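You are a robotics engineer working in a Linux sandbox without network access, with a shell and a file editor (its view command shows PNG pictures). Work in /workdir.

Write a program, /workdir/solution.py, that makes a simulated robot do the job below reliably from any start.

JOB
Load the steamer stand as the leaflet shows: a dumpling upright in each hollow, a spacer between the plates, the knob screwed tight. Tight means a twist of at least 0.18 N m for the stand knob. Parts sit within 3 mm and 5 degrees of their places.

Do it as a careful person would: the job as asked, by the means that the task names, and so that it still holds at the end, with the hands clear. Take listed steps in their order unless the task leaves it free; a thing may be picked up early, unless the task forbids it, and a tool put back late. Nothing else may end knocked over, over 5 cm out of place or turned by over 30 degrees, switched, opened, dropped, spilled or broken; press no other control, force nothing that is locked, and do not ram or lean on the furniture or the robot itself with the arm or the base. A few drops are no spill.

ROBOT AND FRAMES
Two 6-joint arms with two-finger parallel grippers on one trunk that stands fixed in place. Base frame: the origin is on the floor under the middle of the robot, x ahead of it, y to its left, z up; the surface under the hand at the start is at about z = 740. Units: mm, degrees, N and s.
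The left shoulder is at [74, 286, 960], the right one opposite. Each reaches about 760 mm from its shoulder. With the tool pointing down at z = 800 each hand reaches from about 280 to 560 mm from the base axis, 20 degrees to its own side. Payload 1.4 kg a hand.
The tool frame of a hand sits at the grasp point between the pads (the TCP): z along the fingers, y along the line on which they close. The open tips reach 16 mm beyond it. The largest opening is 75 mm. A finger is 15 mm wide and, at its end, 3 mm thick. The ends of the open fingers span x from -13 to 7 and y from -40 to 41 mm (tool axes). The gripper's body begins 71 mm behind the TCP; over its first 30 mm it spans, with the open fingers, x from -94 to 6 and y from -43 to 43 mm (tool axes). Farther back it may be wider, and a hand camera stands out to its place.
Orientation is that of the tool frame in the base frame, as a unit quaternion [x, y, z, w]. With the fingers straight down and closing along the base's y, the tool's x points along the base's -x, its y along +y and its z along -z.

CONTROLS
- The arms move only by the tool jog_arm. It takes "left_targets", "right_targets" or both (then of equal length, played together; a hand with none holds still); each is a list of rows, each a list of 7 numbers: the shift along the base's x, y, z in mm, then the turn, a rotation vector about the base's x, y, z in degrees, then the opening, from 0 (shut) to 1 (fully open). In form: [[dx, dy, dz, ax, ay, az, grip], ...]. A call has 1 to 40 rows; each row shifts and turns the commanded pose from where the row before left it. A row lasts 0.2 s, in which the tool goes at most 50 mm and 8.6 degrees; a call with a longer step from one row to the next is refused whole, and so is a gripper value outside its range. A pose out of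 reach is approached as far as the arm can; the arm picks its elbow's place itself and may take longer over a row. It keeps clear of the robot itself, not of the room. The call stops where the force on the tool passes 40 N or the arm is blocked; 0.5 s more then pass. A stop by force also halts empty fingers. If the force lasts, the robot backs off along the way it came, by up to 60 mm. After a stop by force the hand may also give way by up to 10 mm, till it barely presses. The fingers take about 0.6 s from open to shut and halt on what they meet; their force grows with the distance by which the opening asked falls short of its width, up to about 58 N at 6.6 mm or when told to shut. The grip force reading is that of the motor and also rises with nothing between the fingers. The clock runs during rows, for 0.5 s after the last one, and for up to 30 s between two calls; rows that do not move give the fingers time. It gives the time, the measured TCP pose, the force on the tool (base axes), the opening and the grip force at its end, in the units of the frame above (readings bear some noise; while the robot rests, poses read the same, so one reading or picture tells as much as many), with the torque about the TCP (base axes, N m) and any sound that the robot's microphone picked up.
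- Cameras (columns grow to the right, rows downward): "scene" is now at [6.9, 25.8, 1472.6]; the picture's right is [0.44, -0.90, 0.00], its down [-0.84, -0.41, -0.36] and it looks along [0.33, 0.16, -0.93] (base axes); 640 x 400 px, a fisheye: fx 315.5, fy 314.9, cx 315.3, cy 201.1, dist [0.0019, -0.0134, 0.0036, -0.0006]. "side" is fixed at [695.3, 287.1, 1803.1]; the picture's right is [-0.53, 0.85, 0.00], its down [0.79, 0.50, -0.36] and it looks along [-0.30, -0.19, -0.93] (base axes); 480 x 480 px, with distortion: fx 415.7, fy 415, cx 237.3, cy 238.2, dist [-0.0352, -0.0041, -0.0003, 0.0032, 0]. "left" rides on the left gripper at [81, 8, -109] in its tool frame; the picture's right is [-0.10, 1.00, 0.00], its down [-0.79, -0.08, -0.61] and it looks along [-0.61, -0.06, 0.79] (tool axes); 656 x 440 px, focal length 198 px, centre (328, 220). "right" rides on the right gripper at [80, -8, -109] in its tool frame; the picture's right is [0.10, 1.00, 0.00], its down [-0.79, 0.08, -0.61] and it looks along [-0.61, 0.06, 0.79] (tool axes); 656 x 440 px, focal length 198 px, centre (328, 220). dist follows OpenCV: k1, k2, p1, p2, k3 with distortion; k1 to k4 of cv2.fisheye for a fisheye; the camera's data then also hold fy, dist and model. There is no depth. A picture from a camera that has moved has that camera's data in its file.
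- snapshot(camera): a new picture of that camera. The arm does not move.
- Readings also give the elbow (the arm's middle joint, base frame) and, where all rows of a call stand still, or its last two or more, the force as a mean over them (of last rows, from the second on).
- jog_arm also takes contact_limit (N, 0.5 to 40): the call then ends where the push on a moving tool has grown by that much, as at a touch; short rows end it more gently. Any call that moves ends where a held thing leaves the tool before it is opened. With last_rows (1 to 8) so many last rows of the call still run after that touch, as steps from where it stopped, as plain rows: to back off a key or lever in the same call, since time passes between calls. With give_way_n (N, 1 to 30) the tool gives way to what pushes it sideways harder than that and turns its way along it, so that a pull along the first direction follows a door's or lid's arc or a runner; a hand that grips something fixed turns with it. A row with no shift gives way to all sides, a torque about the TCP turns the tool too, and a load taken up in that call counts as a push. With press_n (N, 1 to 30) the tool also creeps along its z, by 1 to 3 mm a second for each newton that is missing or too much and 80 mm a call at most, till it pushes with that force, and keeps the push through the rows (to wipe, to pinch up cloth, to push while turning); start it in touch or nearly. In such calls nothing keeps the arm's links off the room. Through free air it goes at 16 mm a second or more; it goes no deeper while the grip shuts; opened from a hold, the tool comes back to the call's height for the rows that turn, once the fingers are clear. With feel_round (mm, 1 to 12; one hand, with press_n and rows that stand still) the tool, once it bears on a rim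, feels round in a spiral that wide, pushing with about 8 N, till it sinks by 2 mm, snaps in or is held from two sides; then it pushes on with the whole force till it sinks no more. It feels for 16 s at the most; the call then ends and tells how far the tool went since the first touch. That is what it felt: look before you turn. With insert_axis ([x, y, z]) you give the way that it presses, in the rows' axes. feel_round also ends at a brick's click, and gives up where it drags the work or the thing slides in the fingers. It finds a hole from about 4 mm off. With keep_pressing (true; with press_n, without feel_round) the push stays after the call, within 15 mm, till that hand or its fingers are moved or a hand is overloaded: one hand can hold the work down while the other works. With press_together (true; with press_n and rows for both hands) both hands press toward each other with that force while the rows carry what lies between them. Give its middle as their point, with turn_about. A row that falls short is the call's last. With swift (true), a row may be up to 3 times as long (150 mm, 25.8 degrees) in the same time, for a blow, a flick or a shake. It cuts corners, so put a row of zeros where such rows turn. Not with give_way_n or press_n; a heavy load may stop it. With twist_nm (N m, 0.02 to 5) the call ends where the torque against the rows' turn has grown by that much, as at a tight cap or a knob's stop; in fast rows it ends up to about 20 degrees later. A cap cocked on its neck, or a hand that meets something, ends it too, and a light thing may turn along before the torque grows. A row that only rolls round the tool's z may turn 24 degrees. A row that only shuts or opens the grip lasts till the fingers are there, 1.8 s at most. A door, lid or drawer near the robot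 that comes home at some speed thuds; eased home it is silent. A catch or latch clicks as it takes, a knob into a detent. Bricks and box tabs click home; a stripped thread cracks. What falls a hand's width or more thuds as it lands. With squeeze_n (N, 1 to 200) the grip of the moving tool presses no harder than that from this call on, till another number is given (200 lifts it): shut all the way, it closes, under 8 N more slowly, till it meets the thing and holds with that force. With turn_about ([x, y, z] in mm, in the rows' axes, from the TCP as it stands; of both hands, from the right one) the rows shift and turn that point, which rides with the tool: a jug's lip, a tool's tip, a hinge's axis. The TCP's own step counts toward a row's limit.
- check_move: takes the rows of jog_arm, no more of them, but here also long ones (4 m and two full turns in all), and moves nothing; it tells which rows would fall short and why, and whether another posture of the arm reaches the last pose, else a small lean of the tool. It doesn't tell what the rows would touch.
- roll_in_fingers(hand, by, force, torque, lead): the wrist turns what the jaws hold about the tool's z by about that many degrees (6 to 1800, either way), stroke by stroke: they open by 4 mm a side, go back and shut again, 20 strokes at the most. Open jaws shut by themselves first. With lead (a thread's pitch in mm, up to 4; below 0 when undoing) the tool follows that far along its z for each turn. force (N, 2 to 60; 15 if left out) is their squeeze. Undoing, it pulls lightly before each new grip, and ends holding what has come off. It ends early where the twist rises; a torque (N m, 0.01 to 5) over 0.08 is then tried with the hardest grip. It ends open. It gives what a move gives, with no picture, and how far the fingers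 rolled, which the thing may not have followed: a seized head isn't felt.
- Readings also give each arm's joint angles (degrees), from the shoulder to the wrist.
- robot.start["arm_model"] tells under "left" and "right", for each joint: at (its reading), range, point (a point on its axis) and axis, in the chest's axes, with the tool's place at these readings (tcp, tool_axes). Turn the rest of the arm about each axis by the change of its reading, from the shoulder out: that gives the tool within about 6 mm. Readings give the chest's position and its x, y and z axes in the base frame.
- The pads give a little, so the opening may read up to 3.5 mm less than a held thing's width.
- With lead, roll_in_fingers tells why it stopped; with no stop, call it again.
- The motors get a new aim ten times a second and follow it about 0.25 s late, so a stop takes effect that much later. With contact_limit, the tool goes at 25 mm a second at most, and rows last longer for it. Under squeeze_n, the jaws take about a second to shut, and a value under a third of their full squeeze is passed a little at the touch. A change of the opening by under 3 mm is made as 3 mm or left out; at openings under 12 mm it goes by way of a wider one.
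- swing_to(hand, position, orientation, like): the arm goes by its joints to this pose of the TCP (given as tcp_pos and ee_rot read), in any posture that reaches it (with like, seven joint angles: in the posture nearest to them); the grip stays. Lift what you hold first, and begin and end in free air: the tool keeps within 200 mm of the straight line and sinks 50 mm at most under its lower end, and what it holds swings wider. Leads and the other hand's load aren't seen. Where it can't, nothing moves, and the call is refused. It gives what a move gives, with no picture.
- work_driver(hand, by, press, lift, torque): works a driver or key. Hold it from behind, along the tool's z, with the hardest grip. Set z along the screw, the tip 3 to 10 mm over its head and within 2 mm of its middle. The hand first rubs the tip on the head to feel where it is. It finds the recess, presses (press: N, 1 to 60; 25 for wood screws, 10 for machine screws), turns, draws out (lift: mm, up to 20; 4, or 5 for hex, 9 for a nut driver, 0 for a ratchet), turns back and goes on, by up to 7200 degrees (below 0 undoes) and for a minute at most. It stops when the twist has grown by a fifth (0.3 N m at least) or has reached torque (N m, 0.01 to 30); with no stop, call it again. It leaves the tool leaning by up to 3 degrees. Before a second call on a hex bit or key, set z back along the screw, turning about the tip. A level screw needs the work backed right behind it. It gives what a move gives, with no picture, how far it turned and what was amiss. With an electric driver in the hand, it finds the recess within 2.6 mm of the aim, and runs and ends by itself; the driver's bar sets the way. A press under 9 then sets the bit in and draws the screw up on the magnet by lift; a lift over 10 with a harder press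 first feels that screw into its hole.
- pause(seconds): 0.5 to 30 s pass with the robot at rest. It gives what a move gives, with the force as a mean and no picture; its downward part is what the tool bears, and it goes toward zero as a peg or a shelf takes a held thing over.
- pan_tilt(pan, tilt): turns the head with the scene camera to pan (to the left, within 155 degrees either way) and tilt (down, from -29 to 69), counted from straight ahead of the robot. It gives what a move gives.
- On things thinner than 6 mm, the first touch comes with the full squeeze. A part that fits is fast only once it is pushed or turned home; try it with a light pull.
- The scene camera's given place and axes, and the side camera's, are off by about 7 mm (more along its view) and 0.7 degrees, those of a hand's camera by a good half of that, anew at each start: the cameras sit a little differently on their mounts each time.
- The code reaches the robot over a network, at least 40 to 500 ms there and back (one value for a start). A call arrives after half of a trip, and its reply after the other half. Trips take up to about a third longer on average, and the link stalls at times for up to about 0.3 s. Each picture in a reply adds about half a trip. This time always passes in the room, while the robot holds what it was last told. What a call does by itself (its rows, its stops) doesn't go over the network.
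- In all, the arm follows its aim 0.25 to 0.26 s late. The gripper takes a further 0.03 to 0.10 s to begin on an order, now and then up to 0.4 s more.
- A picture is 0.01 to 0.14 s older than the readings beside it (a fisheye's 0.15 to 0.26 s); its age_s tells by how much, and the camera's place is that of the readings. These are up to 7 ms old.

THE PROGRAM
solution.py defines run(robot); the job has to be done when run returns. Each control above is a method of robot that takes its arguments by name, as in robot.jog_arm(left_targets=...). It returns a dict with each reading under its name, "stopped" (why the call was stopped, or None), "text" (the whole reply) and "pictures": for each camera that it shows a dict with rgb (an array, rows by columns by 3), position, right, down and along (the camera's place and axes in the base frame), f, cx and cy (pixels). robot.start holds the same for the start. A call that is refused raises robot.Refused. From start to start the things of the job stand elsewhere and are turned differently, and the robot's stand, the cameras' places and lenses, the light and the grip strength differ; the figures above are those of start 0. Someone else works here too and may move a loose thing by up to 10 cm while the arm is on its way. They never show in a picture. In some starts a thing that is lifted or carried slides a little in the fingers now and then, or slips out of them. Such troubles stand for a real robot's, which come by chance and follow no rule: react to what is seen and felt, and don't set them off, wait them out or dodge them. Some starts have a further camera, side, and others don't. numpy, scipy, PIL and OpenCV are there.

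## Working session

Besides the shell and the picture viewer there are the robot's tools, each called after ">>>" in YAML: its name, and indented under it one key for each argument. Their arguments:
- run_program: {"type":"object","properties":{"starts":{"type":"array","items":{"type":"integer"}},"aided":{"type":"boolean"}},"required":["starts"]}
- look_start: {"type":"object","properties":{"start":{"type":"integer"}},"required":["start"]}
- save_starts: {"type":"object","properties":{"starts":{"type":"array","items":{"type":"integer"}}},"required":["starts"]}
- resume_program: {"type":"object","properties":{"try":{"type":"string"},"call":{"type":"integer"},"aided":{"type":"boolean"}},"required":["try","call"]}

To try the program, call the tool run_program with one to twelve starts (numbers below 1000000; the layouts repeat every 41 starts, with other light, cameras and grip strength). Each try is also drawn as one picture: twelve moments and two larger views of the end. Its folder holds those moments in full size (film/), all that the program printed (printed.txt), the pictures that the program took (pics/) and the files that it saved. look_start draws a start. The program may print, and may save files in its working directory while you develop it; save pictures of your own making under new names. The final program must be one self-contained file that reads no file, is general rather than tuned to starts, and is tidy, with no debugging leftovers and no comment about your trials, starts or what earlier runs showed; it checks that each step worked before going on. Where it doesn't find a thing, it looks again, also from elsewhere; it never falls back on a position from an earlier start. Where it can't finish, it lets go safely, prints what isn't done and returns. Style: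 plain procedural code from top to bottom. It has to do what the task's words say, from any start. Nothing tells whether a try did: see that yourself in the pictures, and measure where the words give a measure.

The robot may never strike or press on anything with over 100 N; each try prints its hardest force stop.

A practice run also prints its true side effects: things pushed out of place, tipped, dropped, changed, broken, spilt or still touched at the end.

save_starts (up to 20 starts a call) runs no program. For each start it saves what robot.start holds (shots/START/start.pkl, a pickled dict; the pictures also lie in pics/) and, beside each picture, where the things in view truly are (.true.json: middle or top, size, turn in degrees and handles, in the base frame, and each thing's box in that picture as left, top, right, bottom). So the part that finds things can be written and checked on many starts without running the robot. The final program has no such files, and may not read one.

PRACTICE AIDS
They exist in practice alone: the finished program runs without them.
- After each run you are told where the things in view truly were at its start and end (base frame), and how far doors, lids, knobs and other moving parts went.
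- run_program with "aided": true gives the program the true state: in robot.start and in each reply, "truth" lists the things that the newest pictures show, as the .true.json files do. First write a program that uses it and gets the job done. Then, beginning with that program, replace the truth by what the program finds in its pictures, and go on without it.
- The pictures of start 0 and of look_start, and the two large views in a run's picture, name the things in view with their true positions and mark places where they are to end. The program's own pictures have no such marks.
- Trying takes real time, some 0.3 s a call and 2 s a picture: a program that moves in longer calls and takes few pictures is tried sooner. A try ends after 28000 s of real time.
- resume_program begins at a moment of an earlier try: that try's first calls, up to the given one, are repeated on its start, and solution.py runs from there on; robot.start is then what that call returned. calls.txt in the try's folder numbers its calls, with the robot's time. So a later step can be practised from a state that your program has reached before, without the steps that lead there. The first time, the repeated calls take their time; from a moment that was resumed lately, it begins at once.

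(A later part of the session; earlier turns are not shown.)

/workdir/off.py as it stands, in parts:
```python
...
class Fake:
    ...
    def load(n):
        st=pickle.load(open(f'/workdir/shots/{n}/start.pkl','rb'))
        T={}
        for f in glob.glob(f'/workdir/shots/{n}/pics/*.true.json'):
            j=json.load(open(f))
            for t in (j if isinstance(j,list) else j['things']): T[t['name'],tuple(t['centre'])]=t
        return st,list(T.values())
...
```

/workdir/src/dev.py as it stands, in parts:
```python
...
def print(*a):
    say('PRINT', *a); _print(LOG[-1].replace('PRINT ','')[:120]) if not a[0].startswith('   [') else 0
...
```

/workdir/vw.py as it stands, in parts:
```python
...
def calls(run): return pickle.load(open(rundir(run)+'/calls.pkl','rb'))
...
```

```bash
cd /workdir; cat src/p4_things.py; cat src/dev.py; cat lg.py cl.py u1.py
```

```text
# ---------------------------------------------------------------- shapes

# Every part is round. Its outline is given as (radius, height above its base).
PROFILES = {
    "stand": [(62, 2.6), (13.5, 15), (12, 22)],
    "rod": [(4, 0), (4, 168)],
    "plate": [(63, 0), (76, 11), (84, 11), (84, 12.2), (12, 12.2), (12, 28)],
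    "spacer": [(11, 0), (11, 23), (10, 24)],
    "knob": [(11, 0), (11, 9), (14.7, 13), (14.7, 29), (12, 32)],
    "dumpling": [(12, 0), (15.8, 2.5), (18.2, 6.5), (19.2, 11.5), (18.8, 16), (16.8, 21.5), (12.8, 27), (7.5, 32), (3.2, 36), (1.5, 39)]}
HEIGHT = {kind: profile[-1][1] for kind, profile in PROFILES.items()}
RADIUS = {kind: max(r for r, _ in profile) for kind, profile in PROFILES.items()}
WAIST = {"stand": 2.6, "plate": 12.2, "spacer": 12.0, "knob": 21.0, "dumpling": 11.5}  # where each is widest
FALLEN = {"spacer": [90], "knob": [84, 180]}  # the leans at which these can lie; a dumpling can at almost any
SMALL = {"spacer": 30, "knob": 20, "dumpling": 42}  # the parts that can fall over, and the lean from which they right themselves
DECK = 12.2
HOLLOWS = 50 * toward(45 + 90.0 * np.arange(4)) + 3 * UP
STEAM_HOLES = np.array([r * toward(90.0 * k + angle) + DECK * UP for k in range(4)
                        for r, angle in [(58, 0), (66, -5), (66, 5), (75, -9), (75, 0), (75, 9)]])
PLEATS, PLEATED, PLEAT_ANGLES = 11, 0.43, np.arange(66) * 360 / 66
PLEAT_POINTS = np.array([np.interp(z, [15, 21, 27, 33], [16.9, 14.7, 10.5, 5.2]) * toward(PLEAT_ANGLES) + z * UP for z in np.arange(13, 30, 2.0)])
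COUNT = {"stand": 1, "plate": 3, "spacer": 2, "knob": 1, "dumpling": 12}
NEAR = 45.0  # distances beyond this are of no interest


def surface_points(kind, around):
    return np.array([r * toward(a) + z * UP for r, z in PROFILES[kind] for a in np.arange(around) * 360 / around])


def distance_table(kind):
    """Signed distance to a part's surface by radius and height, in half millimetres."""
    half = np.array(PROFILES[kind], np.float32)
    polygon = np.vstack([half, half[::-1] * np.float32([-1, 1])])
    return np.array([[-cv2.pointPolygonTest(polygon, (r, z), True) for z in np.arange(-NEAR, HEIGHT[kind] + NEAR, 0.5)]
                     for r in np.arange(0, RADIUS[kind] + NEAR, 0.5)])


CLOUDS = {kind: surface_points(kind, 72) for kind in PROFILES}
DISTANCES = {kind: distance_table(kind) for kind in PROFILES}


def new_thing(kind, place, axes=None):
    """A part; it is done once it is in its place, and sure once it is known which way up it is."""
    return Record(kind=kind, place=np.array(place, float), axes=np.eye(3) if axes is None else axes,
                  done=False, sure=False, tilt=None)


def on_thing(thing, points):
    return thing.place + points @ thing.axes.T


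def surface_distance(thing, points):
    local = (points - thing.place) @ thing.axes
    return map_coordinates(DISTANCES[thing.kind], [2 * length(local[..., :2]), 2 * (local[..., 2] + NEAR)], order=1, mode="nearest")


def lean_of(thing):
    return np.degrees(np.arccos(np.clip(thing.axes[2, 2], -1, 1)))


def waist_of(thing):
    return on_thing(thing, WAIST[thing.kind] * UP)


def support_height(kind, places):
    """The level that a part rests on at these places: the table, the tray's leaf or, if it is small, a plate."""
    level = TABLE + 4.0 * (plan_value(W.room_on_leaf, places) > 0)
    for plate in W.things:
        if plate.kind == "plate" and kind in SMALL:
            off = length((places[..., None, :] - on_thing(plate, HOLLOWS))[..., :2]).min(-1)
            over = length((places - plate.place)[..., :2]) < RADIUS["plate"]
            level = np.maximum(level, over * (plate.place[2] + np.interp(off, [7, 22], [HOLLOWS[0, 2], DECK])))
    return level


def resting(kind, place, axes=np.eye(3)):
    """A part with these axes that touches down with its waist over a place."""
    height = support_height(kind, place) - (CLOUDS[kind] @ axes[2]).min() * (axes[2, 2] < 1)
    return new_thing(kind, at_height(place - WAIST[kind] * axes[:, 2], height), axes)


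def with_rod(things):
    return things + [new_thing("rod", thing.place, thing.axes) for thing in things if thing.kind == "stand"]


def hand_blocks(side, width):
    """The gripper as convex blocks in the tool's axes, each the corners of a lower and an upper rectangle."""
    def rectangle(x0, x1, y0, y1, z):
        return [(x0, y0, z), (x1, y0, z), (x1, y1, z), (x0, y1, z)]
    gap, lens = width / 2, 8 * side
    blocks = [[rectangle(-8, 7, s * gap, s * (gap + 3), 16), rectangle(-13, 7, s * gap, s * (gap + 6.5), 0)] for s in (1, -1)]
    blocks += [[rectangle(-13, 7, s * gap, s * (gap + 6.5), 0), rectangle(-66, 7, s * (gap + 2), s * (gap + 24), -62)] for s in (1, -1)]
    boxes = [(-94, 7, -gap - 24, gap + 24, -63, -72), (-94, 6, -43, 43, -72, -101), (-72, -16, -28, 28, -101, -200),
             (-16, 78, lens - 9, lens + 9, -118, -130), (75, 100, lens - 13, lens + 13, -108, -134)]
    return np.array(blocks + [[rectangle(*box[:4], box[4]), rectangle(*box[:4], box[5])] for box in boxes], float)


# ---------------------------------------------------------------- seeing the parts

def ramp(value, zero, one):
    return np.clip((value - zero) / (one - zero), 0, 1)


def classify(view):
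    """Grade each pixel as pale (steel, dough), brass, dark or leaf, with the table's red as the standard."""
    table = table_mask(view) > 0
    standard = np.median(view.rgb[table], 0) if table.sum() > 2000 else np.float32([110, 62, 53])
    red, green, blue = np.moveaxis(cv2.GaussianBlur(view.rgb, (0, 0), 0.5) * np.float32([110, 62, 53]) / standard + 0.5, -1, 0)
    dark = ramp(np.maximum(red, green), 78, 36)
    leaf = ramp(red / green, 0.98, 0.74) * ramp(blue / green, 0.85, 0.7)
    pale = ramp(green / red, 0.66, 0.88) * (1 - leaf)
    brass = ramp(blue / green, 0.72, 0.4) * ramp(red / green, 1.0, 1.15)
    view.grades = {"leaf": leaf, "spacer": brass, "knob": np.maximum(dark, pale * ramp(green, 110, 80)),
                   "plate": pale, "stand": pale, "dumpling": pale * (1 - dark),
                   "table": 1 - np.maximum.reduce([pale, brass, dark, leaf])}


def paint(mask, view, points, border):
    hull = cv2.convexHull(np.clip(np.round(project(view, points)), -5000, 5000).astype(np.int32))
    cv2.fillConvexPoly(mask, hull, 0)
    cv2.polylines(mask, [hull], True, 0, 2 * border + 1)


def in_sight(view, others):
    """1 where a pixel shows neither the gripper nor one of these things."""
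    mask = np.ones(view.rgb.shape[:2], np.float32)
    if view.camera in HANDS:
        place, axes = view.tool
        for block in hand_blocks(W.arms[view.camera].side, view.width)[:7]:
            paint(mask, view, place + block.reshape(-1, 3) @ axes.T, 2)
    for other in with_rod(others):
        points = on_thing(other, CLOUDS[other.kind][::3])
        if ((points - view.place) @ view.axes[:, 2]).min() > 15:
            paint(mask, view, points, 1)
    return mask


def outline(view, thing, count=80):
    """Points of a thing that make its silhouette, and the outward normals there in the picture."""
    cloud = on_thing(thing, CLOUDS[thing.kind])
    pixels = project(view, cloud)
    loop = cv2.convexHull(pixels.astype(np.float32), returnPoints=False).ravel()
    steps = pixels[np.roll(loop, -1)] - pixels[loop]
    run = np.r_[0, np.cumsum(length(steps))]
    at = np.interp((np.arange(count) + 0.5) / count * run[-1], run, np.arange(len(run)))
    edge = np.minimum(at.astype(int), len(loop) - 1)
    points = cloud[loop][edge] + (at - edge)[:, None] * (cloud[np.roll(loop, -1)] - cloud[loop])[edge]
    real = surface_distance(thing, points) < 0.5
    return points[real], (unit(steps)[edge] @ np.array([[0, -1], [1, 0]]))[real]


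def moved(thing, change, pivot):
    """A thing shifted (first three numbers) and turned about a pivot (last three)."""
    rotation = turn(change[3:])
    return new_thing(thing.kind, pivot + change[:3] + rotation @ (thing.place - pivot), rotation @ thing.axes)


def pixel_slopes(view, points, freedom, pivot):
    """How the pixels of points move with each freedom, a row of shift and turn."""
    motion = freedom[:, None, :3] + np.cross(np.radians(freedom[:, None, 3:]), points - pivot)
    return np.moveaxis(project(view, points + 0.01 * motion) - project(view, points), 0, -1) * 100


def fit_outline(view, thing, freedom, others=(), pivot=None):
    """Move a thing till its silhouette fits. Returns it, the share of the outline in sight, and the share of that which fits."""
    pivot = thing.place if pivot is None else pivot
    mask, grade = in_sight(view, list(others)), view.grades[thing.kind].astype(np.float32)
    scale = view.focal[0] / length(thing.place - view.place)
    amounts = np.zeros(len(freedom))
    for reach in (12, 6, 3, 1.5, 1.5):
        points, normals = outline(view, moved(thing, amounts @ freedom, pivot))
        span = int(2 * min(reach, 0.7 * RADIUS[thing.kind]) * scale) + 7
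        along = np.arange(-span, span + 1) / 2
        lines = project(view, points)[:, None] + along[:, None] * normals[:, None]
        values, clear = sample(grade, lines, 0), sample(mask, lines, 0) > 0.9
        sums = np.pad(np.cumsum(values, 1), ((0, 0), (1, 0))) / 5
        inside, outside = sums[:, 5:-5] - sums[:, :-10], sums[:, 10:] - sums[:, 5:-5]
        usable = np.lib.stride_tricks.sliding_window_view(clear, 10, axis=1).all(-1)
        where = along[4:-5] + 0.25
        best = np.argmax((inside - outside) * usable - 0.15 * abs(where) / along[-1], 1)[:, None]
        contrast = np.take_along_axis((inside - outside) * usable, best, 1)[:, 0]
        miss = where[best[:, 0]] + 2.5 * (np.take_along_axis(inside + outside, best, 1)[:, 0] - 1).clip(-0.3, 0.3)
        slope = np.einsum("nk,nkf->nf", normals, pixel_slopes(view, points, freedom, pivot))
        start, left = amounts, miss
        for tolerance in (reach * scale, 0.5 * reach * scale, 0.3 * reach * scale + 0.3):
            weight = ramp(contrast, 0.3, 0.55) / (1 + (left / tolerance) ** 2)
            amounts = np.linalg.solve(slope.T * weight @ slope + np.eye(len(freedom)), slope.T * weight @ (miss + slope @ start))
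            left = miss - slope @ (amounts - start)
    seen = usable[:, len(where) // 2]
    fits = seen & (contrast > 0.35) & (abs(left) < 0.8 + 0.9 * scale)
    found = moved(thing, amounts @ freedom, pivot)
    found.misfit = (np.where(fits, abs(left) / (0.8 + 0.9 * scale), 1) @ seen + 1) / (seen.sum() + 1)
    return found, seen.mean(), fits.sum() / max(seen.sum(), 1)


def fit_holes(view, plate, freedom, others=(), search=6.0, yaws=np.arange(-45, 45, 1.0)):
    """Move a plate till its steam holes fit. Returns it and the number of holes that do."""
    grey = cv2.GaussianBlur(np.log(view.rgb.mean(2) + 8), (0, 0), 0.5)
    size = 2 * int(2.6 * view.focal[0] / length(plate.place - view.place)) + 3
    spots = cv2.morphologyEx(grey, cv2.MORPH_BLACKHAT, np.ones((size, size))) * in_sight(view, list(others))
    flat = sample(spots, project(view, on_thing(plate, level_grid((0, 0), 100, 1.0, DECK))), 0)
    flat = np.minimum(flat, 0.6)
    flat = cv2.GaussianBlur(flat, (0, 0), 1.2) - cv2.GaussianBlur(flat, (0, 0), 3.0)
    shifts = (square(search, 1.0) + [100, 100, 0])[:, None]
    scores = np.array([sample(flat, shifts + STEAM_HOLES @ about(2, yaw).T, 0).sum(1) for yaw in yaws])
    yaw, shift = np.unravel_index(np.argmax(scores), scores.shape)
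    found = new_thing("plate", on_thing(plate, shifts[shift, 0] - [100, 100, 0]), plate.axes @ about(2, yaws[yaw]))
    pivot, amounts = on_thing(found, 20 * UP), np.zeros(len(freedom))
    patch = square(4, 0.5)[length(square(4, 0.5)) <= 4]
    for tolerance in (2.0, 1.0, 0.4, 0.3):
        now = moved(found, amounts @ freedom, pivot)
        points = on_thing(now, STEAM_HOLES)
        pixels = project(view, points[:, None] + patch @ now.axes.T)
        values = sample(spots, pixels, 0)
        peak = values.max(1)
        core = np.maximum(values - 0.4 * peak[:, None], 0) + 1e-9
        miss = (core[..., None] * pixels).sum(1) / core.sum(1)[:, None] - project(view, points)
        round_spot = (peak > 0.15) & ((core > 1e-6).mean(1) < 0.5)
        weight = round_spot / (1 + (length(miss) / tolerance) ** 2) ** 2 / 0.04
        slope = pixel_slopes(view, points, freedom, pivot)
        amounts = np.linalg.solve(np.einsum("n,nki,nkj->ij", weight, slope, slope) + np.eye(len(freedom)),
                                  np.einsum("n,nki,nk->i", weight, slope, miss + slope @ amounts))
    return moved(found, amounts @ freedom, pivot), int((round_spot & (length(miss) < 0.5)).sum())


def fit_pleats(view, dumpling, shifts, others=(), squash=np.eye(3)):
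    """Shift a dumpling till its pleats fit. Returns it and their score, which passes PLEATED where they do."""
    scale = view.focal[0] / length(dumpling.place - view.place)
    grey, mask = np.log(view.rgb.mean(2) + 8), in_sight(view, list(others))
    creases = (cv2.GaussianBlur(grey, (0, 0), 1.6 * scale) - cv2.GaussianBlur(grey, (0, 0), max(0.45 * scale, 0.5))).clip(-0.04, 0.04)
    points = dumpling.place + PLEAT_POINTS @ (squash @ dumpling.axes).T
    normals = unit(np.cross(np.gradient(points, axis=1), np.gradient(points, axis=0)))
    facing = ramp((normals * unit(view.place - points)).sum(-1), 0.2, 0.5)
    facing[0, 0] += 1e-6
    waves = np.exp(1j * PLEATS * np.radians(PLEAT_ANGLES + 0 * facing))[facing > 0]
    pixels = project(view, points[facing > 0] + shifts[:, None])
    weight, values = facing[facing > 0] * sample(mask, pixels, 0), sample(creases, pixels, 0)
    values -= ((values * weight).sum(1) / (weight.sum(1) + 1e-6))[:, None]
    first, second = (values * weight) @ waves, (values * weight) @ waves ** 2
    strength = abs(first) + (second * np.conj(unit(first[:, None])[:, 0]) ** 2).real
    scores = strength / np.sqrt(((values ** 2 + 1e-5) * weight).sum(1) * max(facing.sum(), 150) + 1e-9)
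    peak = np.maximum(scores - 0.85 * scores.max(), 1e-9) * (length(shifts - shifts[np.argmax(scores)]) < 2.5)
    return new_thing("dumpling", dumpling.place + peak @ shifts / peak.sum(), dumpling.axes), scores.max()


def square(half, step=0.75):
    """Level shifts in all directions."""
    return level_grid((0, 0), half, step, 0).reshape(-1, 3)


SINKING = 30 * np.eye(6)[2:3]
SLIDING = 30 * np.eye(6)[:2]
SLIDING_AND_SPINNING = np.diag([30, 30, 0.3, 0.1, 0.1, 30])


def resting_axes(kind, step):
    """The ways in which a small part can rest: upright, or fallen toward bearings a step apart."""
    return [np.eye(3)] + [about(2, way) @ about(1, lean) for lean in FALLEN[kind]
                          for way in range(0, 180 if kind == "spacer" else 360, step if lean < 180 else 360)]


def identify(view, kind, place, others):
    """The resting pose in which a spacer or the knob best fits the picture near a place; None if none does."""
    options = []
    for axes in resting_axes(kind, 12):
        guess = resting(kind, place, axes)
        found, seen, fits = fit_outline(view, guess, SLIDING, others)
< truncated lines 270-330 >
..., 0.9))
        yield (real + 1j * imaginary) / (energy + 1.5e-4), sample(mask, pixels, 0) > 0.9


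def bare_floors(view, place):
    """The hollows near a place whose round floors can be seen; they look much like a dumpling's base."""
    plates = [plate for plate in obstacles() if plate.kind == "plate" and length((plate.place - place)[:2]) < 95]
    if not plates:
        return []
    floors = on_thing(fit_holes(view, max(plates, key=lambda plate: plate.place[2]), SLIDING_AND_SPINNING)[0], HOLLOWS)
    ring = np.exp(-2j * np.radians(bearing(PATCH))) * (abs(length(PATCH) - 15) < 2)
    return [floor for floor, (edges, clear) in zip(floors, edge_fields(view, floors[:, None, None] + PATCH))
            if (edges * ring)[clear].real.sum() > 0.43 * (abs(ring)[clear].sum() + 40)]


def match_dumpling(view, waists):
    """Scores by place and by way for a dumpling with its waist there; they pass LIKELY where one is."""
    patches = (waist + PATCH @ facing(view, waist) for waist in waists)
    fields = [np.ravel(np.float32([edges.real, edges.imag, abs(edges) - 0.3]) * clear) for edges, clear in edge_fields(view, patches)]
    nearest = np.argmax(WAYS @ facing(view, waists.mean(0)).T @ WAYS.T, 1)
    scores = np.array(fields) @ dumpling_patterns()[nearest].T
    for floor in bare_floors(view, waists.mean(0)):
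        scores[length(np.cross(unit(waists - view.place), floor + 4 * UP - view.place)) < 20] *= 0.5
    return scores


def sight_dumpling(view, waist, reach):
    """For each way, a dumpling's best score within reach of a place and the direction in which the camera then sees it."""
    waists = waist + square(reach, 1.5) @ facing(view, waist)
    scores = match_dumpling(view, waists)
    peaks = np.maximum(scores - scores.max(0) + 0.04, 0)
    return Record(scores=scores.max(0), camera=view.place, directions=unit(peaks.T @ (waists - view.place)))


def dumpling_from(sightings, waist, axis=None):
    """The dumpling that these sightings near a place agree on, its score, and its lead over all other ways."""
    scores = np.mean([sighting.scores for sighting in sightings], 0)
    near = WAYS @ (WAYS[np.argmax(scores)] if axis is None else axis)
    peak = np.maximum(scores - scores[near > 0.95].max() + 0.04, 0) * (near > 0.9)
    guess = resting("dumpling", waist, upright(unit(peak @ WAYS) if axis is None else axis).T)
    normal = np.diag([0.01, 0.01, 0.15 if axis is None else 0.01])
    pull = normal @ (waist_of(guess) if axis is None else waist)
    for sighting in sightings:
        direction = unit(peak @ sighting.directions)
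        across = (np.eye(3) - np.outer(direction, direction)) * ramp(peak @ sighting.scores / peak.sum(), 0.35, 0.7)
        normal, pull = normal + across, pull + across @ sighting.camera
    guess.place = guess.place + np.linalg.solve(normal, pull) - waist_of(guess)
    return guess, scores[near > 0.95].max(), scores[near > 0.95].max() - scores[near < 0.7].max()


def scan_for_dumpling(view, plate, known):
    """A dumpling anywhere on a plate but where those that are known lie; or None."""
    waists = plate.place + square(78, 3.0)[length(square(78, 3.0)) < 78]
    waists[:, 2] = support_height("dumpling", waists) + 17
    apart = [length(np.cross(unit(waists - view.place), on_thing(other, 16 * UP) - view.place)) > 27 for other in known]
    free = np.all(apart + [length((waists - plate.place)[:, :2]) > 25], 0)
    scores = match_dumpling(view, waists[free]).max(1) if free.any() else np.zeros(1)
    note("scan %.2f" % scores.max(), free.any() and waists[free][np.argmax(scores)])
    return resting("dumpling", waists[free][np.argmax(scores)]) if scores.max() > LIKELY else None


def find_shapes(view, kind, middle, half, others=(), level=TABLE):
    """Things of a kind's colour and size within a square of a level, the best fitting first."""
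    radius = RADIUS[kind]
    grid = level_grid(middle, half + 2 * radius, radius / 7, level + min(0.5 * HEIGHT[kind], 0.8 * radius))
    pixels = project(view, grid)
    flat, clear = sample(view.grades[kind].astype(np.float32), pixels, 0), sample(in_sight(view, list(others)), pixels, 0)
    away = length(level_grid((0, 0), 12, 1, 0)) / 7
    disc, ring = (cv2.filter2D(flat * clear, -1, np.float32(k)) / (cv2.filter2D(clear, -1, np.float32(k)) + 0.1 * k.sum())
                  for k in (away < 0.8, (away > 1.25) & (away < 1.7)))
    score = disc - ring
    peaks = (score == cv2.dilate(score, np.ones((11, 11)))) & (score > 0.3)
    found = []
    for value, spot in sorted(zip(score[peaks], grid[peaks]), key=lambda pair: -pair[0])[:40]:
        guess = resting(kind, spot) if level == TABLE else new_thing(kind, at_height(spot, level))
        thing, seen, fits = fit_outline(view, guess, SLIDING, others)
        thing, seen, fits = fit_outline(view, thing, SLIDING, others) if fits > 0.3 else (thing, seen, fits)
        if seen > 0.4 and fits > 0.5 and all(length(thing.place - other.place) > radius for _, other in found):
            found.append((fits * (1 + seen) + value / 4, thing))
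    return [thing for _, thing in sorted(found, key=lambda pair: -pair[0])]


# ---------------------------------------------------------------- the layout, from the head camera

PLAN = level_grid((450, 100), 900, 4.0, TABLE)  # the cells of the maps of the table


def plan_value(cells, points):
    index = np.clip(np.rint((points[..., :2] - PLAN[0, 0, :2]) / 4).astype(int), 0, len(PLAN) - 1)
    return cells[index[..., 1], index[..., 0]]


def distance_from(cells):
    return 4 * cv2.distanceTransform(np.uint8(~cells), cv2.DIST_L2, 5) - 2


def largest_patch(cells):
    _, labels, stats, _ = cv2.connectedComponentsWithStats(np.uint8(cells))
    return labels == 1 + np.argmax(stats[1:, cv2.CC_STAT_AREA]) if len(stats) > 1 else cells


def filled(polygon):
    corners = np.rint((polygon.reshape(-1, 2) - PLAN[0, 0, :2]) / 4).astype(np.int32)
    return cv2.fillConvexPoly(np.zeros(PLAN.shape[:2], np.uint8), corners, 1) > 0


def head_view(pan=10, tilt=55):
    W.robot.pan_tilt(pan=pan, tilt=tilt)
    W.robot.pause(seconds=0.5)
    view = new_view("scene")
    locate_view(view, 60)
    classify(view)
    return view


def map_fixtures(view):
    """Map the table's extent, the tray and whatever else stands in the way."""
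    pixels = project(view, PLAN)
    bare, leaf, pale = (sample(view.grades[name].astype(np.float32), pixels, 0) > 0.5 for name in ("table", "leaf", "plate"))
    table = filled(cv2.convexHull(np.float32(PLAN[largest_patch(cv2.erode(np.uint8(bare), np.ones((3, 3))))][:, :2])))
    leaf = largest_patch(sample(view.grades["leaf"].astype(np.float32), project(view, PLAN + 4 * UP), 0) * table > 0.5)
    if leaf.sum() < 1000:
        raise Trouble("the tray is not in sight")
    middle, size, angle = cv2.minAreaRect(np.float32(PLAN[leaf][:, :2]))
    leaf, tray = (filled(cv2.boxPoints((middle, np.add(size, rim), angle))) for rim in (0, 30))
    unknown = cv2.morphologyEx(np.uint8(table & pale & ~tray), cv2.MORPH_CLOSE, np.ones((5, 5))) > 0
    leaflet = largest_patch(unknown)
    leaflet = filled(cv2.convexHull(np.float32(PLAN[leaflet][:, :2]))) if leaflet.sum() > 2200 else leaflet & False
    crossbar = (PLAN[..., 0] < 166) & (abs(PLAN[..., 1]) < 430)
    shoulders = np.minimum(*(length((PLAN - arm.foot)[..., :2]) for arm in W.arms.values())) < 65
    W.to_leaflet = distance_from(leaflet)
    W.walls = [(distance_from(tray & ~leaf), 0, TABLE + 13), (W.to_leaflet, 0, TABLE + 240),
               (distance_from(crossbar), 805, 882), (distance_from(shoulders), 805, 1010)]
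    W.on_table = table
    W.room_on_table = np.minimum(distance_from(~table) - 10, distance_from(tray | leaflet))
    W.room_on_leaf = distance_from(~leaf)


# ---- development only
import pickle as _pk, time as _tm, traceback as _tb
np.set_printoptions(precision=2, suppress=True, linewidth=170)
CALLS = []; VIEWS = []
class Proxy:
    def __init__(s, robot):
        s.r = robot; s.start = robot.start; s.Refused = robot.Refused; s.truth = []; s.n = 0; s.base = 0; s.shots = 0; s.time = 0; s.last = robot.start
        CALLS.append(('start', {}, robot.start))
    def __getattr__(s, name):
        def call(**kw):
            s.n += 1
            try: r = getattr(s.r, name)(**kw)
            except s.Refused as e:
                CALLS.append((name, {**kw, 'why': str(e)}, 'refused')); print('   [%d] refused %s' % (s.n, e)); raise
            s.time = r.get('time', s.time); s.last = r
            if name == 'snapshot': s.truth = r.get('truth') or []
            for p in (r.get('pictures') or {}).values(): p['shot'] = s.shots; s.shots += 1
            rr = dict(r)
            if rr.get('pictures'):
                rr['pictures'] = {c: {**p, 'rgb': None} for c, p in rr['pictures'].items()}
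            CALLS.append((name, kw, rr))
            extra = [l for l in r['text'].split('\n') if not l.startswith(('left_', 'right_', 'chest', 'head', 'time', 'taken', 'left joints', 'right joints'))]
            if extra: print('   [%d] %s' % (s.n, ' / '.join(extra)[:400]))
            return r
        return call
def tag(view, name):
    VIEWS.append(dict(tag=name, call=W.robot.n, camera=view.camera, place=view.place, axes=view.axes, focal=view.focal, centre=view.centre,
        lens={k: v for k, v in view.lens.items() if k != 'rgb'}, shot=view.lens['shot'],
        tool=view_tool_pose(W.arms[view.camera], view) if view.camera in HANDS else None, width=getattr(view, 'width', None)))
    return view
LOG = []; _print = print
def say(*a):
    LOG.append(' '.join(['[%d %.0fs]' % (W.robot.n + W.robot.base, W.robot.time)] + [str(x) for x in a]))
def print(*a):
    say('PRINT', *a); _print(LOG[-1].replace('PRINT ','')[:120]) if not a[0].startswith('   [') else 0
NAMES = {'stand': 'steamer stand', 'plate': 'steamer plate', 'spacer': 'brass spacer', 'knob': 'stand knob', 'dumpling': 'rice dumpling'}
def vs_truth(thing):
    """true base minus believed base, true tilt and yaw"""
    T = [t for t in W.robot.truth if t['name'] == NAMES[thing.kind]]
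    if not T: return 'T none'
    D = [np.array(t['centre']) - (20 if thing.kind == 'dumpling' else HEIGHT[thing.kind] / 2) * thing.axes[:, 2] - thing.place for t in T]
    n = np.argmin(length(np.array(D)))
    return 'T %s tilt %s' % (np.round(D[n], 1), T[n].get('tilt'))
def truth(name):
    return [np.array(t['centre']) for t in W.robot.start.get('truth', []) if t['name'] == name]
def dev_run(robot, body):
    t = _tm.time(); c = _tm.process_time()
    try: body(Proxy(robot))
    except Exception: LOG.append(_tb.format_exc()); _print(_tb.format_exc()[-500:])
    finally:
        if type(robot).__name__ != 'Replay':
            _pk.dump(CALLS, open('calls.pkl', 'wb')); _pk.dump(VIEWS, open('views.pkl', 'wb'))
            open('log.txt', 'w').write('\n'.join(LOG) + '\n')
        _print('real %.0f cpu %.0f' % (_tm.time() - t, _tm.process_time() - c))
_look = look
def look(arm):
    import inspect
    return tag(_look(arm), inspect.stack()[1].function)
note = say
def miss_of(arm, place, axes):
    p, a = tool_pose(arm); return np.r_[p - place, turn_of(a @ axes.T)]
class _P(_pk.Pickler):
    def persistent_id(s, o): return 'R' if o is Record else None
    def reducer_override(s, o):
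        if isinstance(o, Record): return (Record, (), vars(o))
        return NotImplemented
class _U(_pk.Unpickler):
    def persistent_load(s, i): return Record
def checkpoint():
    if type(W.robot.r).__name__ == 'Replay': return
    d = {k: v for k, v in vars(W).items() if k != 'robot'}; d['map_looks'] = d['map_looks'].astype(np.uint8)
    keep = {n: a.view for n, a in W.arms.items()}
    for a in W.arms.values(): a.view = a.view and Record(camera=a.name, rgb=np.zeros((440, 656, 3), np.uint8)[..., :0], lens={}, focal=a.view.focal, centre=a.view.centre)
    with open('state_%02d_%d.pkl' % (len(stack()), W.robot.n + W.robot.base), 'wb') as f: _P(f, 4).dump(d)
    for n, a in W.arms.items(): a.view = keep[n]
    say('== stack', len(stack()))
def load_state(robot, path):
    vars(W).update(_U(open(path, 'rb')).load()); W.robot = robot; W.map_looks = W.map_looks.astype(np.float32)
    if robot is not None: robot.base = int(path.split('_')[-1][:-4])
    W.to_leaflet=W.walls[1][0]
    if not hasattr(W,'mirages'):
        W.mirages=[]
        for t in W.things: t.sure=True; t.tilt=None
        for a in W.arms.values(): a.pinch=0; a.shut=False
    for n,a in W.arms.items():
        if not hasattr(a,'bears'):
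            a.bears=0.0; W.sightings[n]=[(q,w,gravity_torques(a,q)[0],p,x) for q,w,p,x in W.sightings[n]]
_head_view = head_view
def head_view(*a): return tag(_head_view(*a), 'head')
_wake = wake
def wake(robot): _wake(robot)
_run = run
"""lg.py RUN A B : log lines between two calls"""
import sys,glob,re
for l in open(sorted(glob.glob(f'/workdir/runs/{sys.argv[1]}*'))[0]+'/log.txt'):
    m=re.match(r'\[(\d+) ',l)
    if m and int(sys.argv[2])<=int(m[1])<=int(sys.argv[3]) and (len(sys.argv)<5 or re.search(sys.argv[4],l)): print(re.sub(r'\s+',' ',l).replace('[ ','[')[:170])
"""cl.py RUN A B : the calls between two numbers"""
import sys,pickle,glob,numpy as np
C=pickle.load(open(sorted(glob.glob(f'/workdir/runs/{sys.argv[1]}*'))[0]+'/calls.pkl','rb'))
for n in range(int(sys.argv[2]),int(sys.argv[3])+1):
    k,kw,r=C[n]
    if r=='refused': print(n,k,'refused');continue
    if k=='snapshot':
        T=[t for t in r.get('truth') or [] if 'dumpling' in t['name']]
        print(n,'snap',kw['camera'],[(np.round(t['centre'],1).tolist(),t.get('tilt')) for t in sorted(T,key=lambda t:np.linalg.norm(np.array(t['centre'])-P))[:1]]);continue
    if k!='jog_arm': print(n,k);continue
    h='left' if 'left_targets' in kw else 'right'; R=np.array(kw[h+'_targets']); P=np.array(r[h+'_tcp_pos'])
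    print(n,h[0],len(R),'ask %.1f'%(R[-1,6]*75),kw.get('squeeze_n',''),'d',R[:,:3].sum(0).round(0),'t %.1f'%r['time'],P,'w',r[h+'_width'],'f',r[h+'_finger_force'],(r['stopped'] or '')[:40])
import off,sys,glob
from off import *
def last(run,n=-1):
    F=sorted(glob.glob('runs/%s/state_*'%run),key=lambda f:int(f.split('_')[-1][:-4])); load_state(Fake(None),F[n])
if __name__=='__main__':
  for run in ('035_start9','035_start18','035_start2'):
    last(run); t=[t for t in W.things if fallen(t) and not t.done][0]; w=waist_of(t)
    print(run,t.kind,w,lean_of(t),bearing(t.axes[:,2]),'stand',W.stand.place,'rim',plan_value(W.walls[0][0],w),[ (o.kind,round(length((waist_of(o)-w)[:2]))) for o in W.things if o is not t and length((waist_of(o)-w)[:2])<RADIUS[o.kind]+60])
    for arm in W.arms.values():
        for first in PITCHES+(55,59):
            out=''
            for a in range(0,360,15):
                h=bearing(t.axes[:,2])+a; load=fallen_load(t,h,first); p,ax=pose_for(load,t.place,np.array([h]))
                sp,g=clearance(arm,p,ax,HOLDS[t.kind].width+HOLDS[t.kind].slack,obstacles(t),close=True)
                out+='%3s'%('.' if sp[0]<1.5 else int(min(g[0],99)))
            if out.strip('. '): print(arm.name[0],'%3d'%first,out)
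```

```bash
cd /workdir; python3 lg.py 036_start14 340 380 | cut -c1-200 | tail -40; python3 cl.py 036_start14 355 376
```

```text
[350 708s] FETCH dumpling [473.58 -107.71 744. ] right tilt 45 pick 0 cost 13.6 
[356 728s] spot dumpling True (array([475.42, -107.92, 744. ]), array([1.84, -0.21, 0. ]), 0) 0.82 0.97 0.70 doubt 1.00 T [-0.4 -0.1 0. ] tilt 0 
[358 733s] down [-1.11 -0.5 -1.72] [-1.4 -1.3 1.2] 
[362 736s] grip [2.37 -1.33 0.89] 31.3 5.1 
[362 736s] pleats 0.35 
[362 736s] in hand dumpling False [-3.75 0.08] [0. 0. 0.] 31.3 5.1 T [-0.4 -0.4 -0. ] tilt 1 
[364 739s] pleats 0.45 
[364 739s] in hand dumpling True [2.32 0.01] [0. 0. 0.] 31.3 4.9 T [-1.6 -1.1 0.4] tilt 1 
[366 744s] pleats 0.74 
[366 744s] in hand dumpling True [-1.98 0.01] [0. 0. 0.] 31.3 4.3 T [1.2 -2.5 -2.1] tilt 0 
[366 744s] stack [-0.22 -0.57 0.48] -0.0 14 doubt 0.67 T [1.4 -0.5 -0.5] tilt 0 
[367 745s] PRINT [367] stopped in row 2 (right hand): the held thing left the tool; the commanded pose is now the measured one 
[367 745s] PRINT Trying again: the right arm stopped short: stopped in row 2 (right hand): the held thing left the tool; the commanded pose is now the measured one. 
[367 745s] == stack 5 
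[368 746s] PRINT [368] stopped in row 3 (right hand): the held thing left the tool; the commanded pose is now the measured one 
[368 746s] PRINT Trying again: the right arm stopped short: stopped in row 3 (right hand): the held thing left the tool; the commanded pose is now the measured one. 
[368 746s] == stack 5 
[369 747s] PRINT [369] stopped in row 3 (right hand): the held thing left the tool; the commanded pose is now the measured one 
[369 747s] PRINT Trying again: the right arm stopped short: stopped in row 3 (right hand): the held thing left the tool; the commanded pose is now the measured one. 
[369 747s] == stack 5 
[370 748s] PRINT [370] stopped in row 3 (right hand): the held thing left the tool; the commanded pose is now the measured one 
[370 748s] PRINT Trying again: the right arm stopped short: stopped in row 3 (right hand): the held thing left the tool; the commanded pose is now the measured one. 
[370 748s] == stack 5 
[371 750s] PRINT [371] stopped in row 3 (right hand): the held thing left the tool; the commanded pose is now the measured one 
[371 750s] PRINT Trying again: the right arm stopped short: stopped in row 3 (right hand): the held thing left the tool; the commanded pose is now the measured one. 
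[371 750s] == stack 5 
[372 751s] PRINT [372] stopped in row 3 (right hand): the held thing left the tool; the commanded pose is now the measured one 
[372 751s] PRINT Trying again: the right arm stopped short: stopped in row 3 (right hand): the held thing left the tool; the commanded pose is now the measured one. 
[372 751s] == stack 5 
[373 752s] PRINT [373] stopped in row 3 (right hand): the held thing left the tool; the commanded pose is now the measured one 
[373 752s] PRINT Trying again: the right arm stopped short: stopped in row 3 (right hand): the held thing left the tool; the commanded pose is now the measured one. 
[373 752s] == stack 5 
[374 753s] PRINT [374] stopped in row 3 (right hand): the held thing left the tool; the commanded pose is now the measured one 
[374 753s] PRINT Trying again: the right arm stopped short: stopped in row 3 (right hand): the held thing left the tool; the commanded pose is now the measured one. 
[374 753s] == stack 5 
[375 754s] PRINT [375] stopped in row 3 (right hand): the held thing left the tool; the commanded pose is now the measured one 
[375 754s] PRINT Giving up: the right arm stopped short: stopped in row 3 (right hand): the held thing left the tool; the commanded pose is now the measured one. Not done
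[376 756s] PRINT [376] stopped in row 3 (right hand): the held thing left the tool; the commanded pose is now the measured one 
[377 757s] PRINT [377] stopped in row 3 (right hand): the held thing left the tool; the commanded pose is now the measured one 
[378 758s] PRINT [378] stopped in row 2 (right hand): the held thing left the tool; the commanded pose is now the measured one 
355 r 25 ask 50.0  d [ 270.  430. -265.] t 728.3 [ 468.  -107.6  810.7] w 50.0 f 0.0 
356 snap right [([475.0, -108.0, 764.0], 0)]
357 r 7 ask 50.0  d [  1.  -0. -30.] t 730.8 [ 469.2 -105.8  782. ] w 50.0 f 0.1 
358 r 6 ask 50.0  d [  3.   7. -11.] t 732.6 [ 470.  -103.9  768.2] w 50.0 f 0.1 
359 r 1 ask 50.0  d [ 4. -4.  9.] t 733.5 [ 470.9 -104.6  769.1] w 50.0 f 0.1 
360 r 1 ask 0.0  d [0. 0. 0.] t 735.4 [ 470.9 -104.7  769.2] w 32.7 f 9.9 
361 r 1 ask 31.1  d [0. 0. 0.] t 736.3 [ 470.7 -104.4  769.2] w 31.3 f 5.1 
362 snap right [([475.0, -107.0, 764.0], 1)]
363 r 7 ask 31.1  d [ 7. -0. 58.] t 738.7 [ 472.  -106.7  812.7] w 31.3 f 4.9 
364 snap right [([474.0, -108.0, 807.0], 1)]
365 r 20 ask 31.1  d [-66. 227.   3.] t 743.8 [414.4 119.3 836.8] w 31.3 f 4.3 
366 snap right [([419.0, 119.0, 829.0], 0)]
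367 r 6 ask 31.1  d [  1.  -9. -31.] t 745.3 [413.5 115.3 824. ] w 31.3 f 4.4 stopped in row 2 (right hand): the held 
368 r 3 ask 31.1  d [-0. -0.  0.] t 746.2 [414.1 116.4 825.5] w 31.3 f 4.7 stopped in row 3 (right hand): the held 
369 r 3 ask 31.1  d [-0. -0.  0.] t 747.3 [414.1 116.4 825.6] w 31.3 f 4.4 stopped in row 3 (right hand): the held 
370 r 3 ask 31.1  d [-0. -0.  0.] t 748.4 [413.9 116.5 825.6] w 31.3 f 4.3 stopped in row 3 (right hand): the held 
371 r 3 ask 31.1  d [-0. -0.  0.] t 749.6 [413.7 116.6 825.5] w 31.3 f 4.8 stopped in row 3 (right hand): the held 
372 r 3 ask 31.1  d [-0. -0.  0.] t 750.7 [413.6 116.7 825.5] w 31.3 f 4.4 stopped in row 3 (right hand): the held 
373 r 3 ask 31.1  d [-0. -0.  0.] t 751.9 [413.6 116.7 825.5] w 31.3 f 4.2 stopped in row 3 (right hand): the held 
374 r 3 ask 31.1  d [-0. -0.  0.] t 753.1 [413.6 116.7 825.5] w 31.3 f 4.3 stopped in row 3 (right hand): the held 
375 r 3 ask 31.1  d [-0. -0.  0.] t 754.3 [413.6 116.7 825.4] w 31.3 f 4.3 stopped in row 3 (right hand): the held 
376 r 3 ask 31.1  d [-0. -0.  0.] t 755.5 [413.6 116.7 825.4] w 31.3 f 4.3 stopped in row 3 (right hand): the held 
```

```bash
cd /workdir; python3 lg.py 036_start18 0 2000 'leant|UPRIGHT|Trying' | cut -c1-260 | head -40; grep -h "leant" runs/03*/log.txt | sed 's/[0-9.]\+/N/g' | cut -c1-250 | sort | uniq -c
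```

```text
[106 265s] PRINT Trying again: DELIBERATE drop. 
[121 296s] UPRIGHT dumpling [435.34 36.08 763.28] 90 170 -> [334. 304. 740.06] left pick -9 0.0 50 -40 left 0 70.0 cost 12.4 17.7 
[178 416s] PRINT Trying again: DELIBERATE drop. 
[188 435s] UPRIGHT dumpling [432.62 524.37 777.1 ] 118 -124 -> [398. 448. 745.74] left pick -304 0.0 50 -40 left 28 -60.0 cost 11.4 14.5 
[254 585s] PRINT Trying again: DELIBERATE drop. 
[268 616s] UPRIGHT dumpling [397.6 124.99 786.67] 93 -161 -> [398. -16. 746.18] left pick -151 0.0 -40 50 left 10 -30.0 cost 13.1 7.4 
[430 968s] PRINT Trying again: DELIBERATE drop. 
[441 997s] UPRIGHT dumpling [486.56 89.51 766.25] 125 -110 -> [414. -96. 751.23] right pick -290 0.0 50 -40 left 35 110.0 cost 17.4 9.0 
[461 1048s] PRINT [461] the right forearm leant on something, up to 5 N 
[462 1050s] PRINT [462] the right forearm leant on something, up to 4 N 
[463 1052s] PRINT [463] the right forearm leant on something, up to 5 N 
[464 1054s] PRINT [464] the right forearm leant on something, up to 5 N 
[465 1056s] PRINT [465] the right forearm leant on something, up to 6 N 
[466 1058s] PRINT [466] the right forearm leant on something, up to 5 N 
[467 1060s] PRINT [467] the right forearm leant on something, up to 7 N 
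[467 1060s] PRINT Trying again: the right hand keeps missing its aim. 
[468 1062s] PRINT [468] the right forearm leant on something, up to 7 N 
[474 1074s] PRINT [474] the right forearm leant on something, up to 5 N 
[475 1075s] PRINT [475] the right forearm leant on something, up to 5 N 
[476 1077s] PRINT [476] the right forearm leant on something, up to 6 N 
[477 1079s] PRINT [477] the right forearm leant on something, up to 6 N 
[478 1081s] PRINT [478] the right forearm leant on something, up to 5 N 
[479 1082s] PRINT [479] the right forearm leant on something, up to 4 N 
[490 1108s] UPRIGHT dumpling [416.15 -114.12 755.21] 52 -66 -> [398. -112. 745.62] right pick -246 0.0 20 -40 left 7 100.0 cost 8.5 8.6 
[511 1149s] PRINT [511] the right forearm leant on something, up to 6 N 
[512 1152s] PRINT [512] the right forearm leant on something, up to 6 N 
[513 1154s] PRINT [513] the right forearm leant on something, up to 6 N 
[514 1156s] PRINT [514] the right forearm leant on something, up to 6 N 
[515 1158s] PRINT [515] the right forearm leant on something, up to 8 N 
[516 1160s] PRINT [516] the right forearm leant on something, up to 7 N 
[517 1162s] PRINT [517] the right forearm leant on something, up to 8 N 
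[518 1164s] PRINT [518] the right forearm leant on something, up to 7 N 
[519 1167s] PRINT [519] the right forearm leant on something, up to 9 N 
[519 1167s] PRINT Trying again: the right hand keeps missing its aim. 
[520 1169s] PRINT [520] the right forearm leant on something, up to 9 N 
[524 1177s] PRINT [524] the right forearm leant on something, up to 4 N 
[526 1181s] PRINT [526] the right forearm leant on something, up to 5 N 
[527 1183s] PRINT [527] the right forearm leant on something, up to 5 N 
[528 1185s] PRINT [528] the right forearm leant on something, up to 5 N 
[529 1186s] PRINT [529] the right forearm leant on something, up to 5 N 
     34 [N Ns] PRINT    [N] the right forearm leant on something, up to N N
```

```bash
cd /workdir; ls runs/036_start14 runs/036_start14/film | head -40; python3 - <<'E'
import pickle,numpy as np
C=pickle.load(open('runs/036_start14/calls.pkl','rb'))
for n in (365,367,368,369): print(n,C[n][2]['text'],'\n', np.round(C[n][1].get('right_targets'),2)[:6], {k:v for k,v in C[n][1].items() if 'targets' not in k})
E
```

```text
runs/036_start14:
calls.pkl
calls.txt
film
film.png
log.txt
pics
printed.txt
solution.py
state_00_43.pkl
state_00_69.pkl
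state_01_69.pkl
state_02_115.pkl
state_02_98.pkl
state_03_180.pkl
state_03_198.pkl
state_04_258.pkl
state_04_276.pkl
state_05_350.pkl
state_05_367.pkl
state_05_368.pkl
state_05_369.pkl
state_05_370.pkl
state_05_371.pkl
state_05_372.pkl
state_05_373.pkl
state_05_374.pkl
views.pkl

runs/036_start14/film:
00_0s.png
01_32s.png
02_79s.png
03_108s.png
04_141s.png
05_198s.png
06_262s.png
07_353s.png
08_441s.png
09_554s.png
365 time: 743.8
left_tcp_pos: [195.1, 535.0, 1068.5]
left_ee_rot: [-0.486, 0.833, 0.132, 0.23]
left_contact_force: [0.2, -0.2, -0.2]
left_torque: [0.03, 0.0, -0.03]
left_width: 43.5
left_finger_force: 0.1
left_joint angles: [-60.2, -15.8, 0.0, 100.3, 64.8, 90.0, 0.3]
left_elbow: [34.0, 255.1, 1214.0]
right_tcp_pos: [414.4, 119.3, 836.8]
right_ee_rot: [-0.518, 0.758, 0.235, 0.32]
right_contact_force: [-1.1, -1.8, 0.3]
right_torque: [0.02, -0.03, -0.02]
right_width: 31.3
right_finger_force: 4.3
right_joint angles: [45.6, 41.2, 0.0, 91.6, 3.2, 72.0, -15.8]
right_elbow: [196.1, -161.0, 1159.0]
right joints allow a turn about the tool's z of: [130.0, -100.0]
chest position: [0.2, -0.1, 960.1]
chest axes: [[1.0, 0.0, 0.0], [0.0, 1.0, 0.0], [0.0, 0.0, 1.0]]
head pan, tilt: [10.0, 55.1] 
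 [[-1.020e+00  1.301e+01 -1.435e+01 -9.900e-01  1.000e-02  3.840e+00
   4.100e-01]
 [-6.000e-01  9.180e+00  7.400e-01 -6.000e-02 -8.000e-02  2.840e+00
   4.100e-01]
 [-8.400e-01  1.594e+01  1.820e+00 -6.000e-02 -1.900e-01  5.070e+00
   4.100e-01]
 [-1.460e+00  1.609e+01  1.780e+00 -5.000e-02 -1.700e-01  5.070e+00
   4.100e-01]
 [-7.560e+00  1.238e+01 -2.990e+00 -1.080e+00  1.450e+00  5.070e+00
   4.100e-01]
 [-3.380e+00  1.566e+01  1.010e+00 -8.000e-02  1.400e-01  5.070e+00
   4.100e-01]] {}
367 time: 745.3
left_tcp_pos: [195.0, 535.2, 1068.4]
left_ee_rot: [-0.486, 0.833, 0.132, 0.23]
left_contact_force: [-0.4, 0.0, -1.3]
left_torque: [0.02, -0.02, -0.01]
left_width: 43.5
left_finger_force: 0.0
left_joint angles: [-60.2, -15.8, 0.0, 100.2, 64.8, 90.0, 0.3]
left_elbow: [34.0, 255.1, 1214.0]
right_tcp_pos: [413.5, 115.3, 824.0]
right_ee_rot: [-0.518, 0.757, 0.236, 0.322]
right_contact_force: [-0.6, 0.0, 0.7]
right_torque: [-0.04, 0.03, -0.03]
right_width: 31.3
right_finger_force: 4.4
right_joint angles: [45.3, 41.8, 0.0, 94.1, -0.1, 71.8, -16.0]
right_elbow: [197.8, -160.9, 1156.8]
right joints allow a turn about the tool's z of: [130.0, -100.0]
chest position: [0.2, -0.1, 960.1]
chest axes: [[1.0, 0.0, 0.0], [0.0, 1.0, 0.0], [0.0, 0.0, 1.0]]
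head pan, tilt: [10.0, 55.1]
stopped in row 2 (right hand): the held thing left the tool; the commanded pose is now the measured one 
 [[ -0.27  -6.01 -11.27   0.34  -0.38  -0.67   0.41]
 [  1.45  -1.88  -5.52   0.68  -0.25  -0.42   0.41]
 [ -0.08  -0.59  -5.54   0.69  -0.23  -0.23   0.41]
 [ -0.09  -0.59  -5.55   0.7   -0.21  -0.25   0.41]
 [ -0.06  -0.3   -2.85   0.36  -0.1   -0.13   0.41]
 [  0.     0.     0.     0.     0.     0.     0.41]] {}
368 time: 746.2
left_tcp_pos: [195.4, 535.0, 1068.2]
left_ee_rot: [-0.485, 0.834, 0.132, 0.23]
left_contact_force: [0.1, -0.9, 0.2]
left_torque: [-0.01, -0.02, 0.0]
left_width: 43.5
left_finger_force: 0.1
left_joint angles: [-60.1, -15.8, 0.0, 100.3, 64.8, 89.9, 0.2]
left_elbow: [34.0, 255.1, 1214.0]
right_tcp_pos: [414.1, 116.4, 825.5]
right_ee_rot: [-0.518, 0.755, 0.236, 0.325]
right_contact_force: [0.0, 0.4, -0.5]
right_torque: [0.03, -0.04, 0.04]
right_width: 31.3
right_finger_force: 4.7
right_joint angles: [45.4, 41.8, 0.0, 94.0, -0.5, 71.9, -16.0]
right_elbow: [197.8, -160.9, 1156.8]
right joints allow a turn about the tool's z of: [130.0, -100.0]
chest position: [0.2, -0.1, 960.1]
chest axes: [[1.0, 0.0, 0.0], [0.0, 1.0, 0.0], [0.0, 0.0, 1.0]]
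head pan, tilt: [10.0, 55.1]
stopped in row 3 (right hand): the held thing left the tool; the commanded pose is now the measured one 
 [[-0.07 -0.07  0.01 -0.02  0.02  0.    0.41]
 [-0.06 -0.06  0.01 -0.02  0.02  0.    0.41]
 [ 0.    0.    0.    0.    0.    0.    0.41]] {}
369 time: 747.3
left_tcp_pos: [195.7, 534.9, 1068.3]
left_ee_rot: [-0.484, 0.834, 0.132, 0.23]
left_contact_force: [-0.3, 0.8, 0.2]
left_torque: [0.02, -0.01, -0.01]
left_width: 43.5
left_finger_force: 0.0
left_joint angles: [-60.1, -15.8, 0.0, 100.3, 64.8, 89.9, 0.2]
left_elbow: [34.0, 255.1, 1214.0]
right_tcp_pos: [414.1, 116.4, 825.6]
right_ee_rot: [-0.517, 0.755, 0.236, 0.327]
right_contact_force: [-0.1, -0.3, -1.1]
right_torque: [0.02, 0.03, -0.02]
right_width: 31.3
right_finger_force: 4.4
right_joint angles: [45.4, 41.8, 0.0, 94.0, -0.5, 71.9, -16.0]
right_elbow: [197.8, -160.9, 1156.8]
right joints allow a turn about the tool's z of: [130.0, -100.0]
chest position: [0.2, -0.1, 960.1]
chest axes: [[1.0, 0.0, 0.0], [0.0, 1.0, 0.0], [0.0, 0.0, 1.0]]
head pan, tilt: [10.0, 55.1]
stopped in row 3 (right hand): the held thing left the tool; the commanded pose is now the measured one 
 [[-0.07 -0.07  0.02 -0.02  0.02  0.    0.41]
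 [-0.06 -0.06  0.01 -0.02  0.02  0.    0.41]
 [ 0.    0.    0.    0.    0.    0.    0.41]] {}
```

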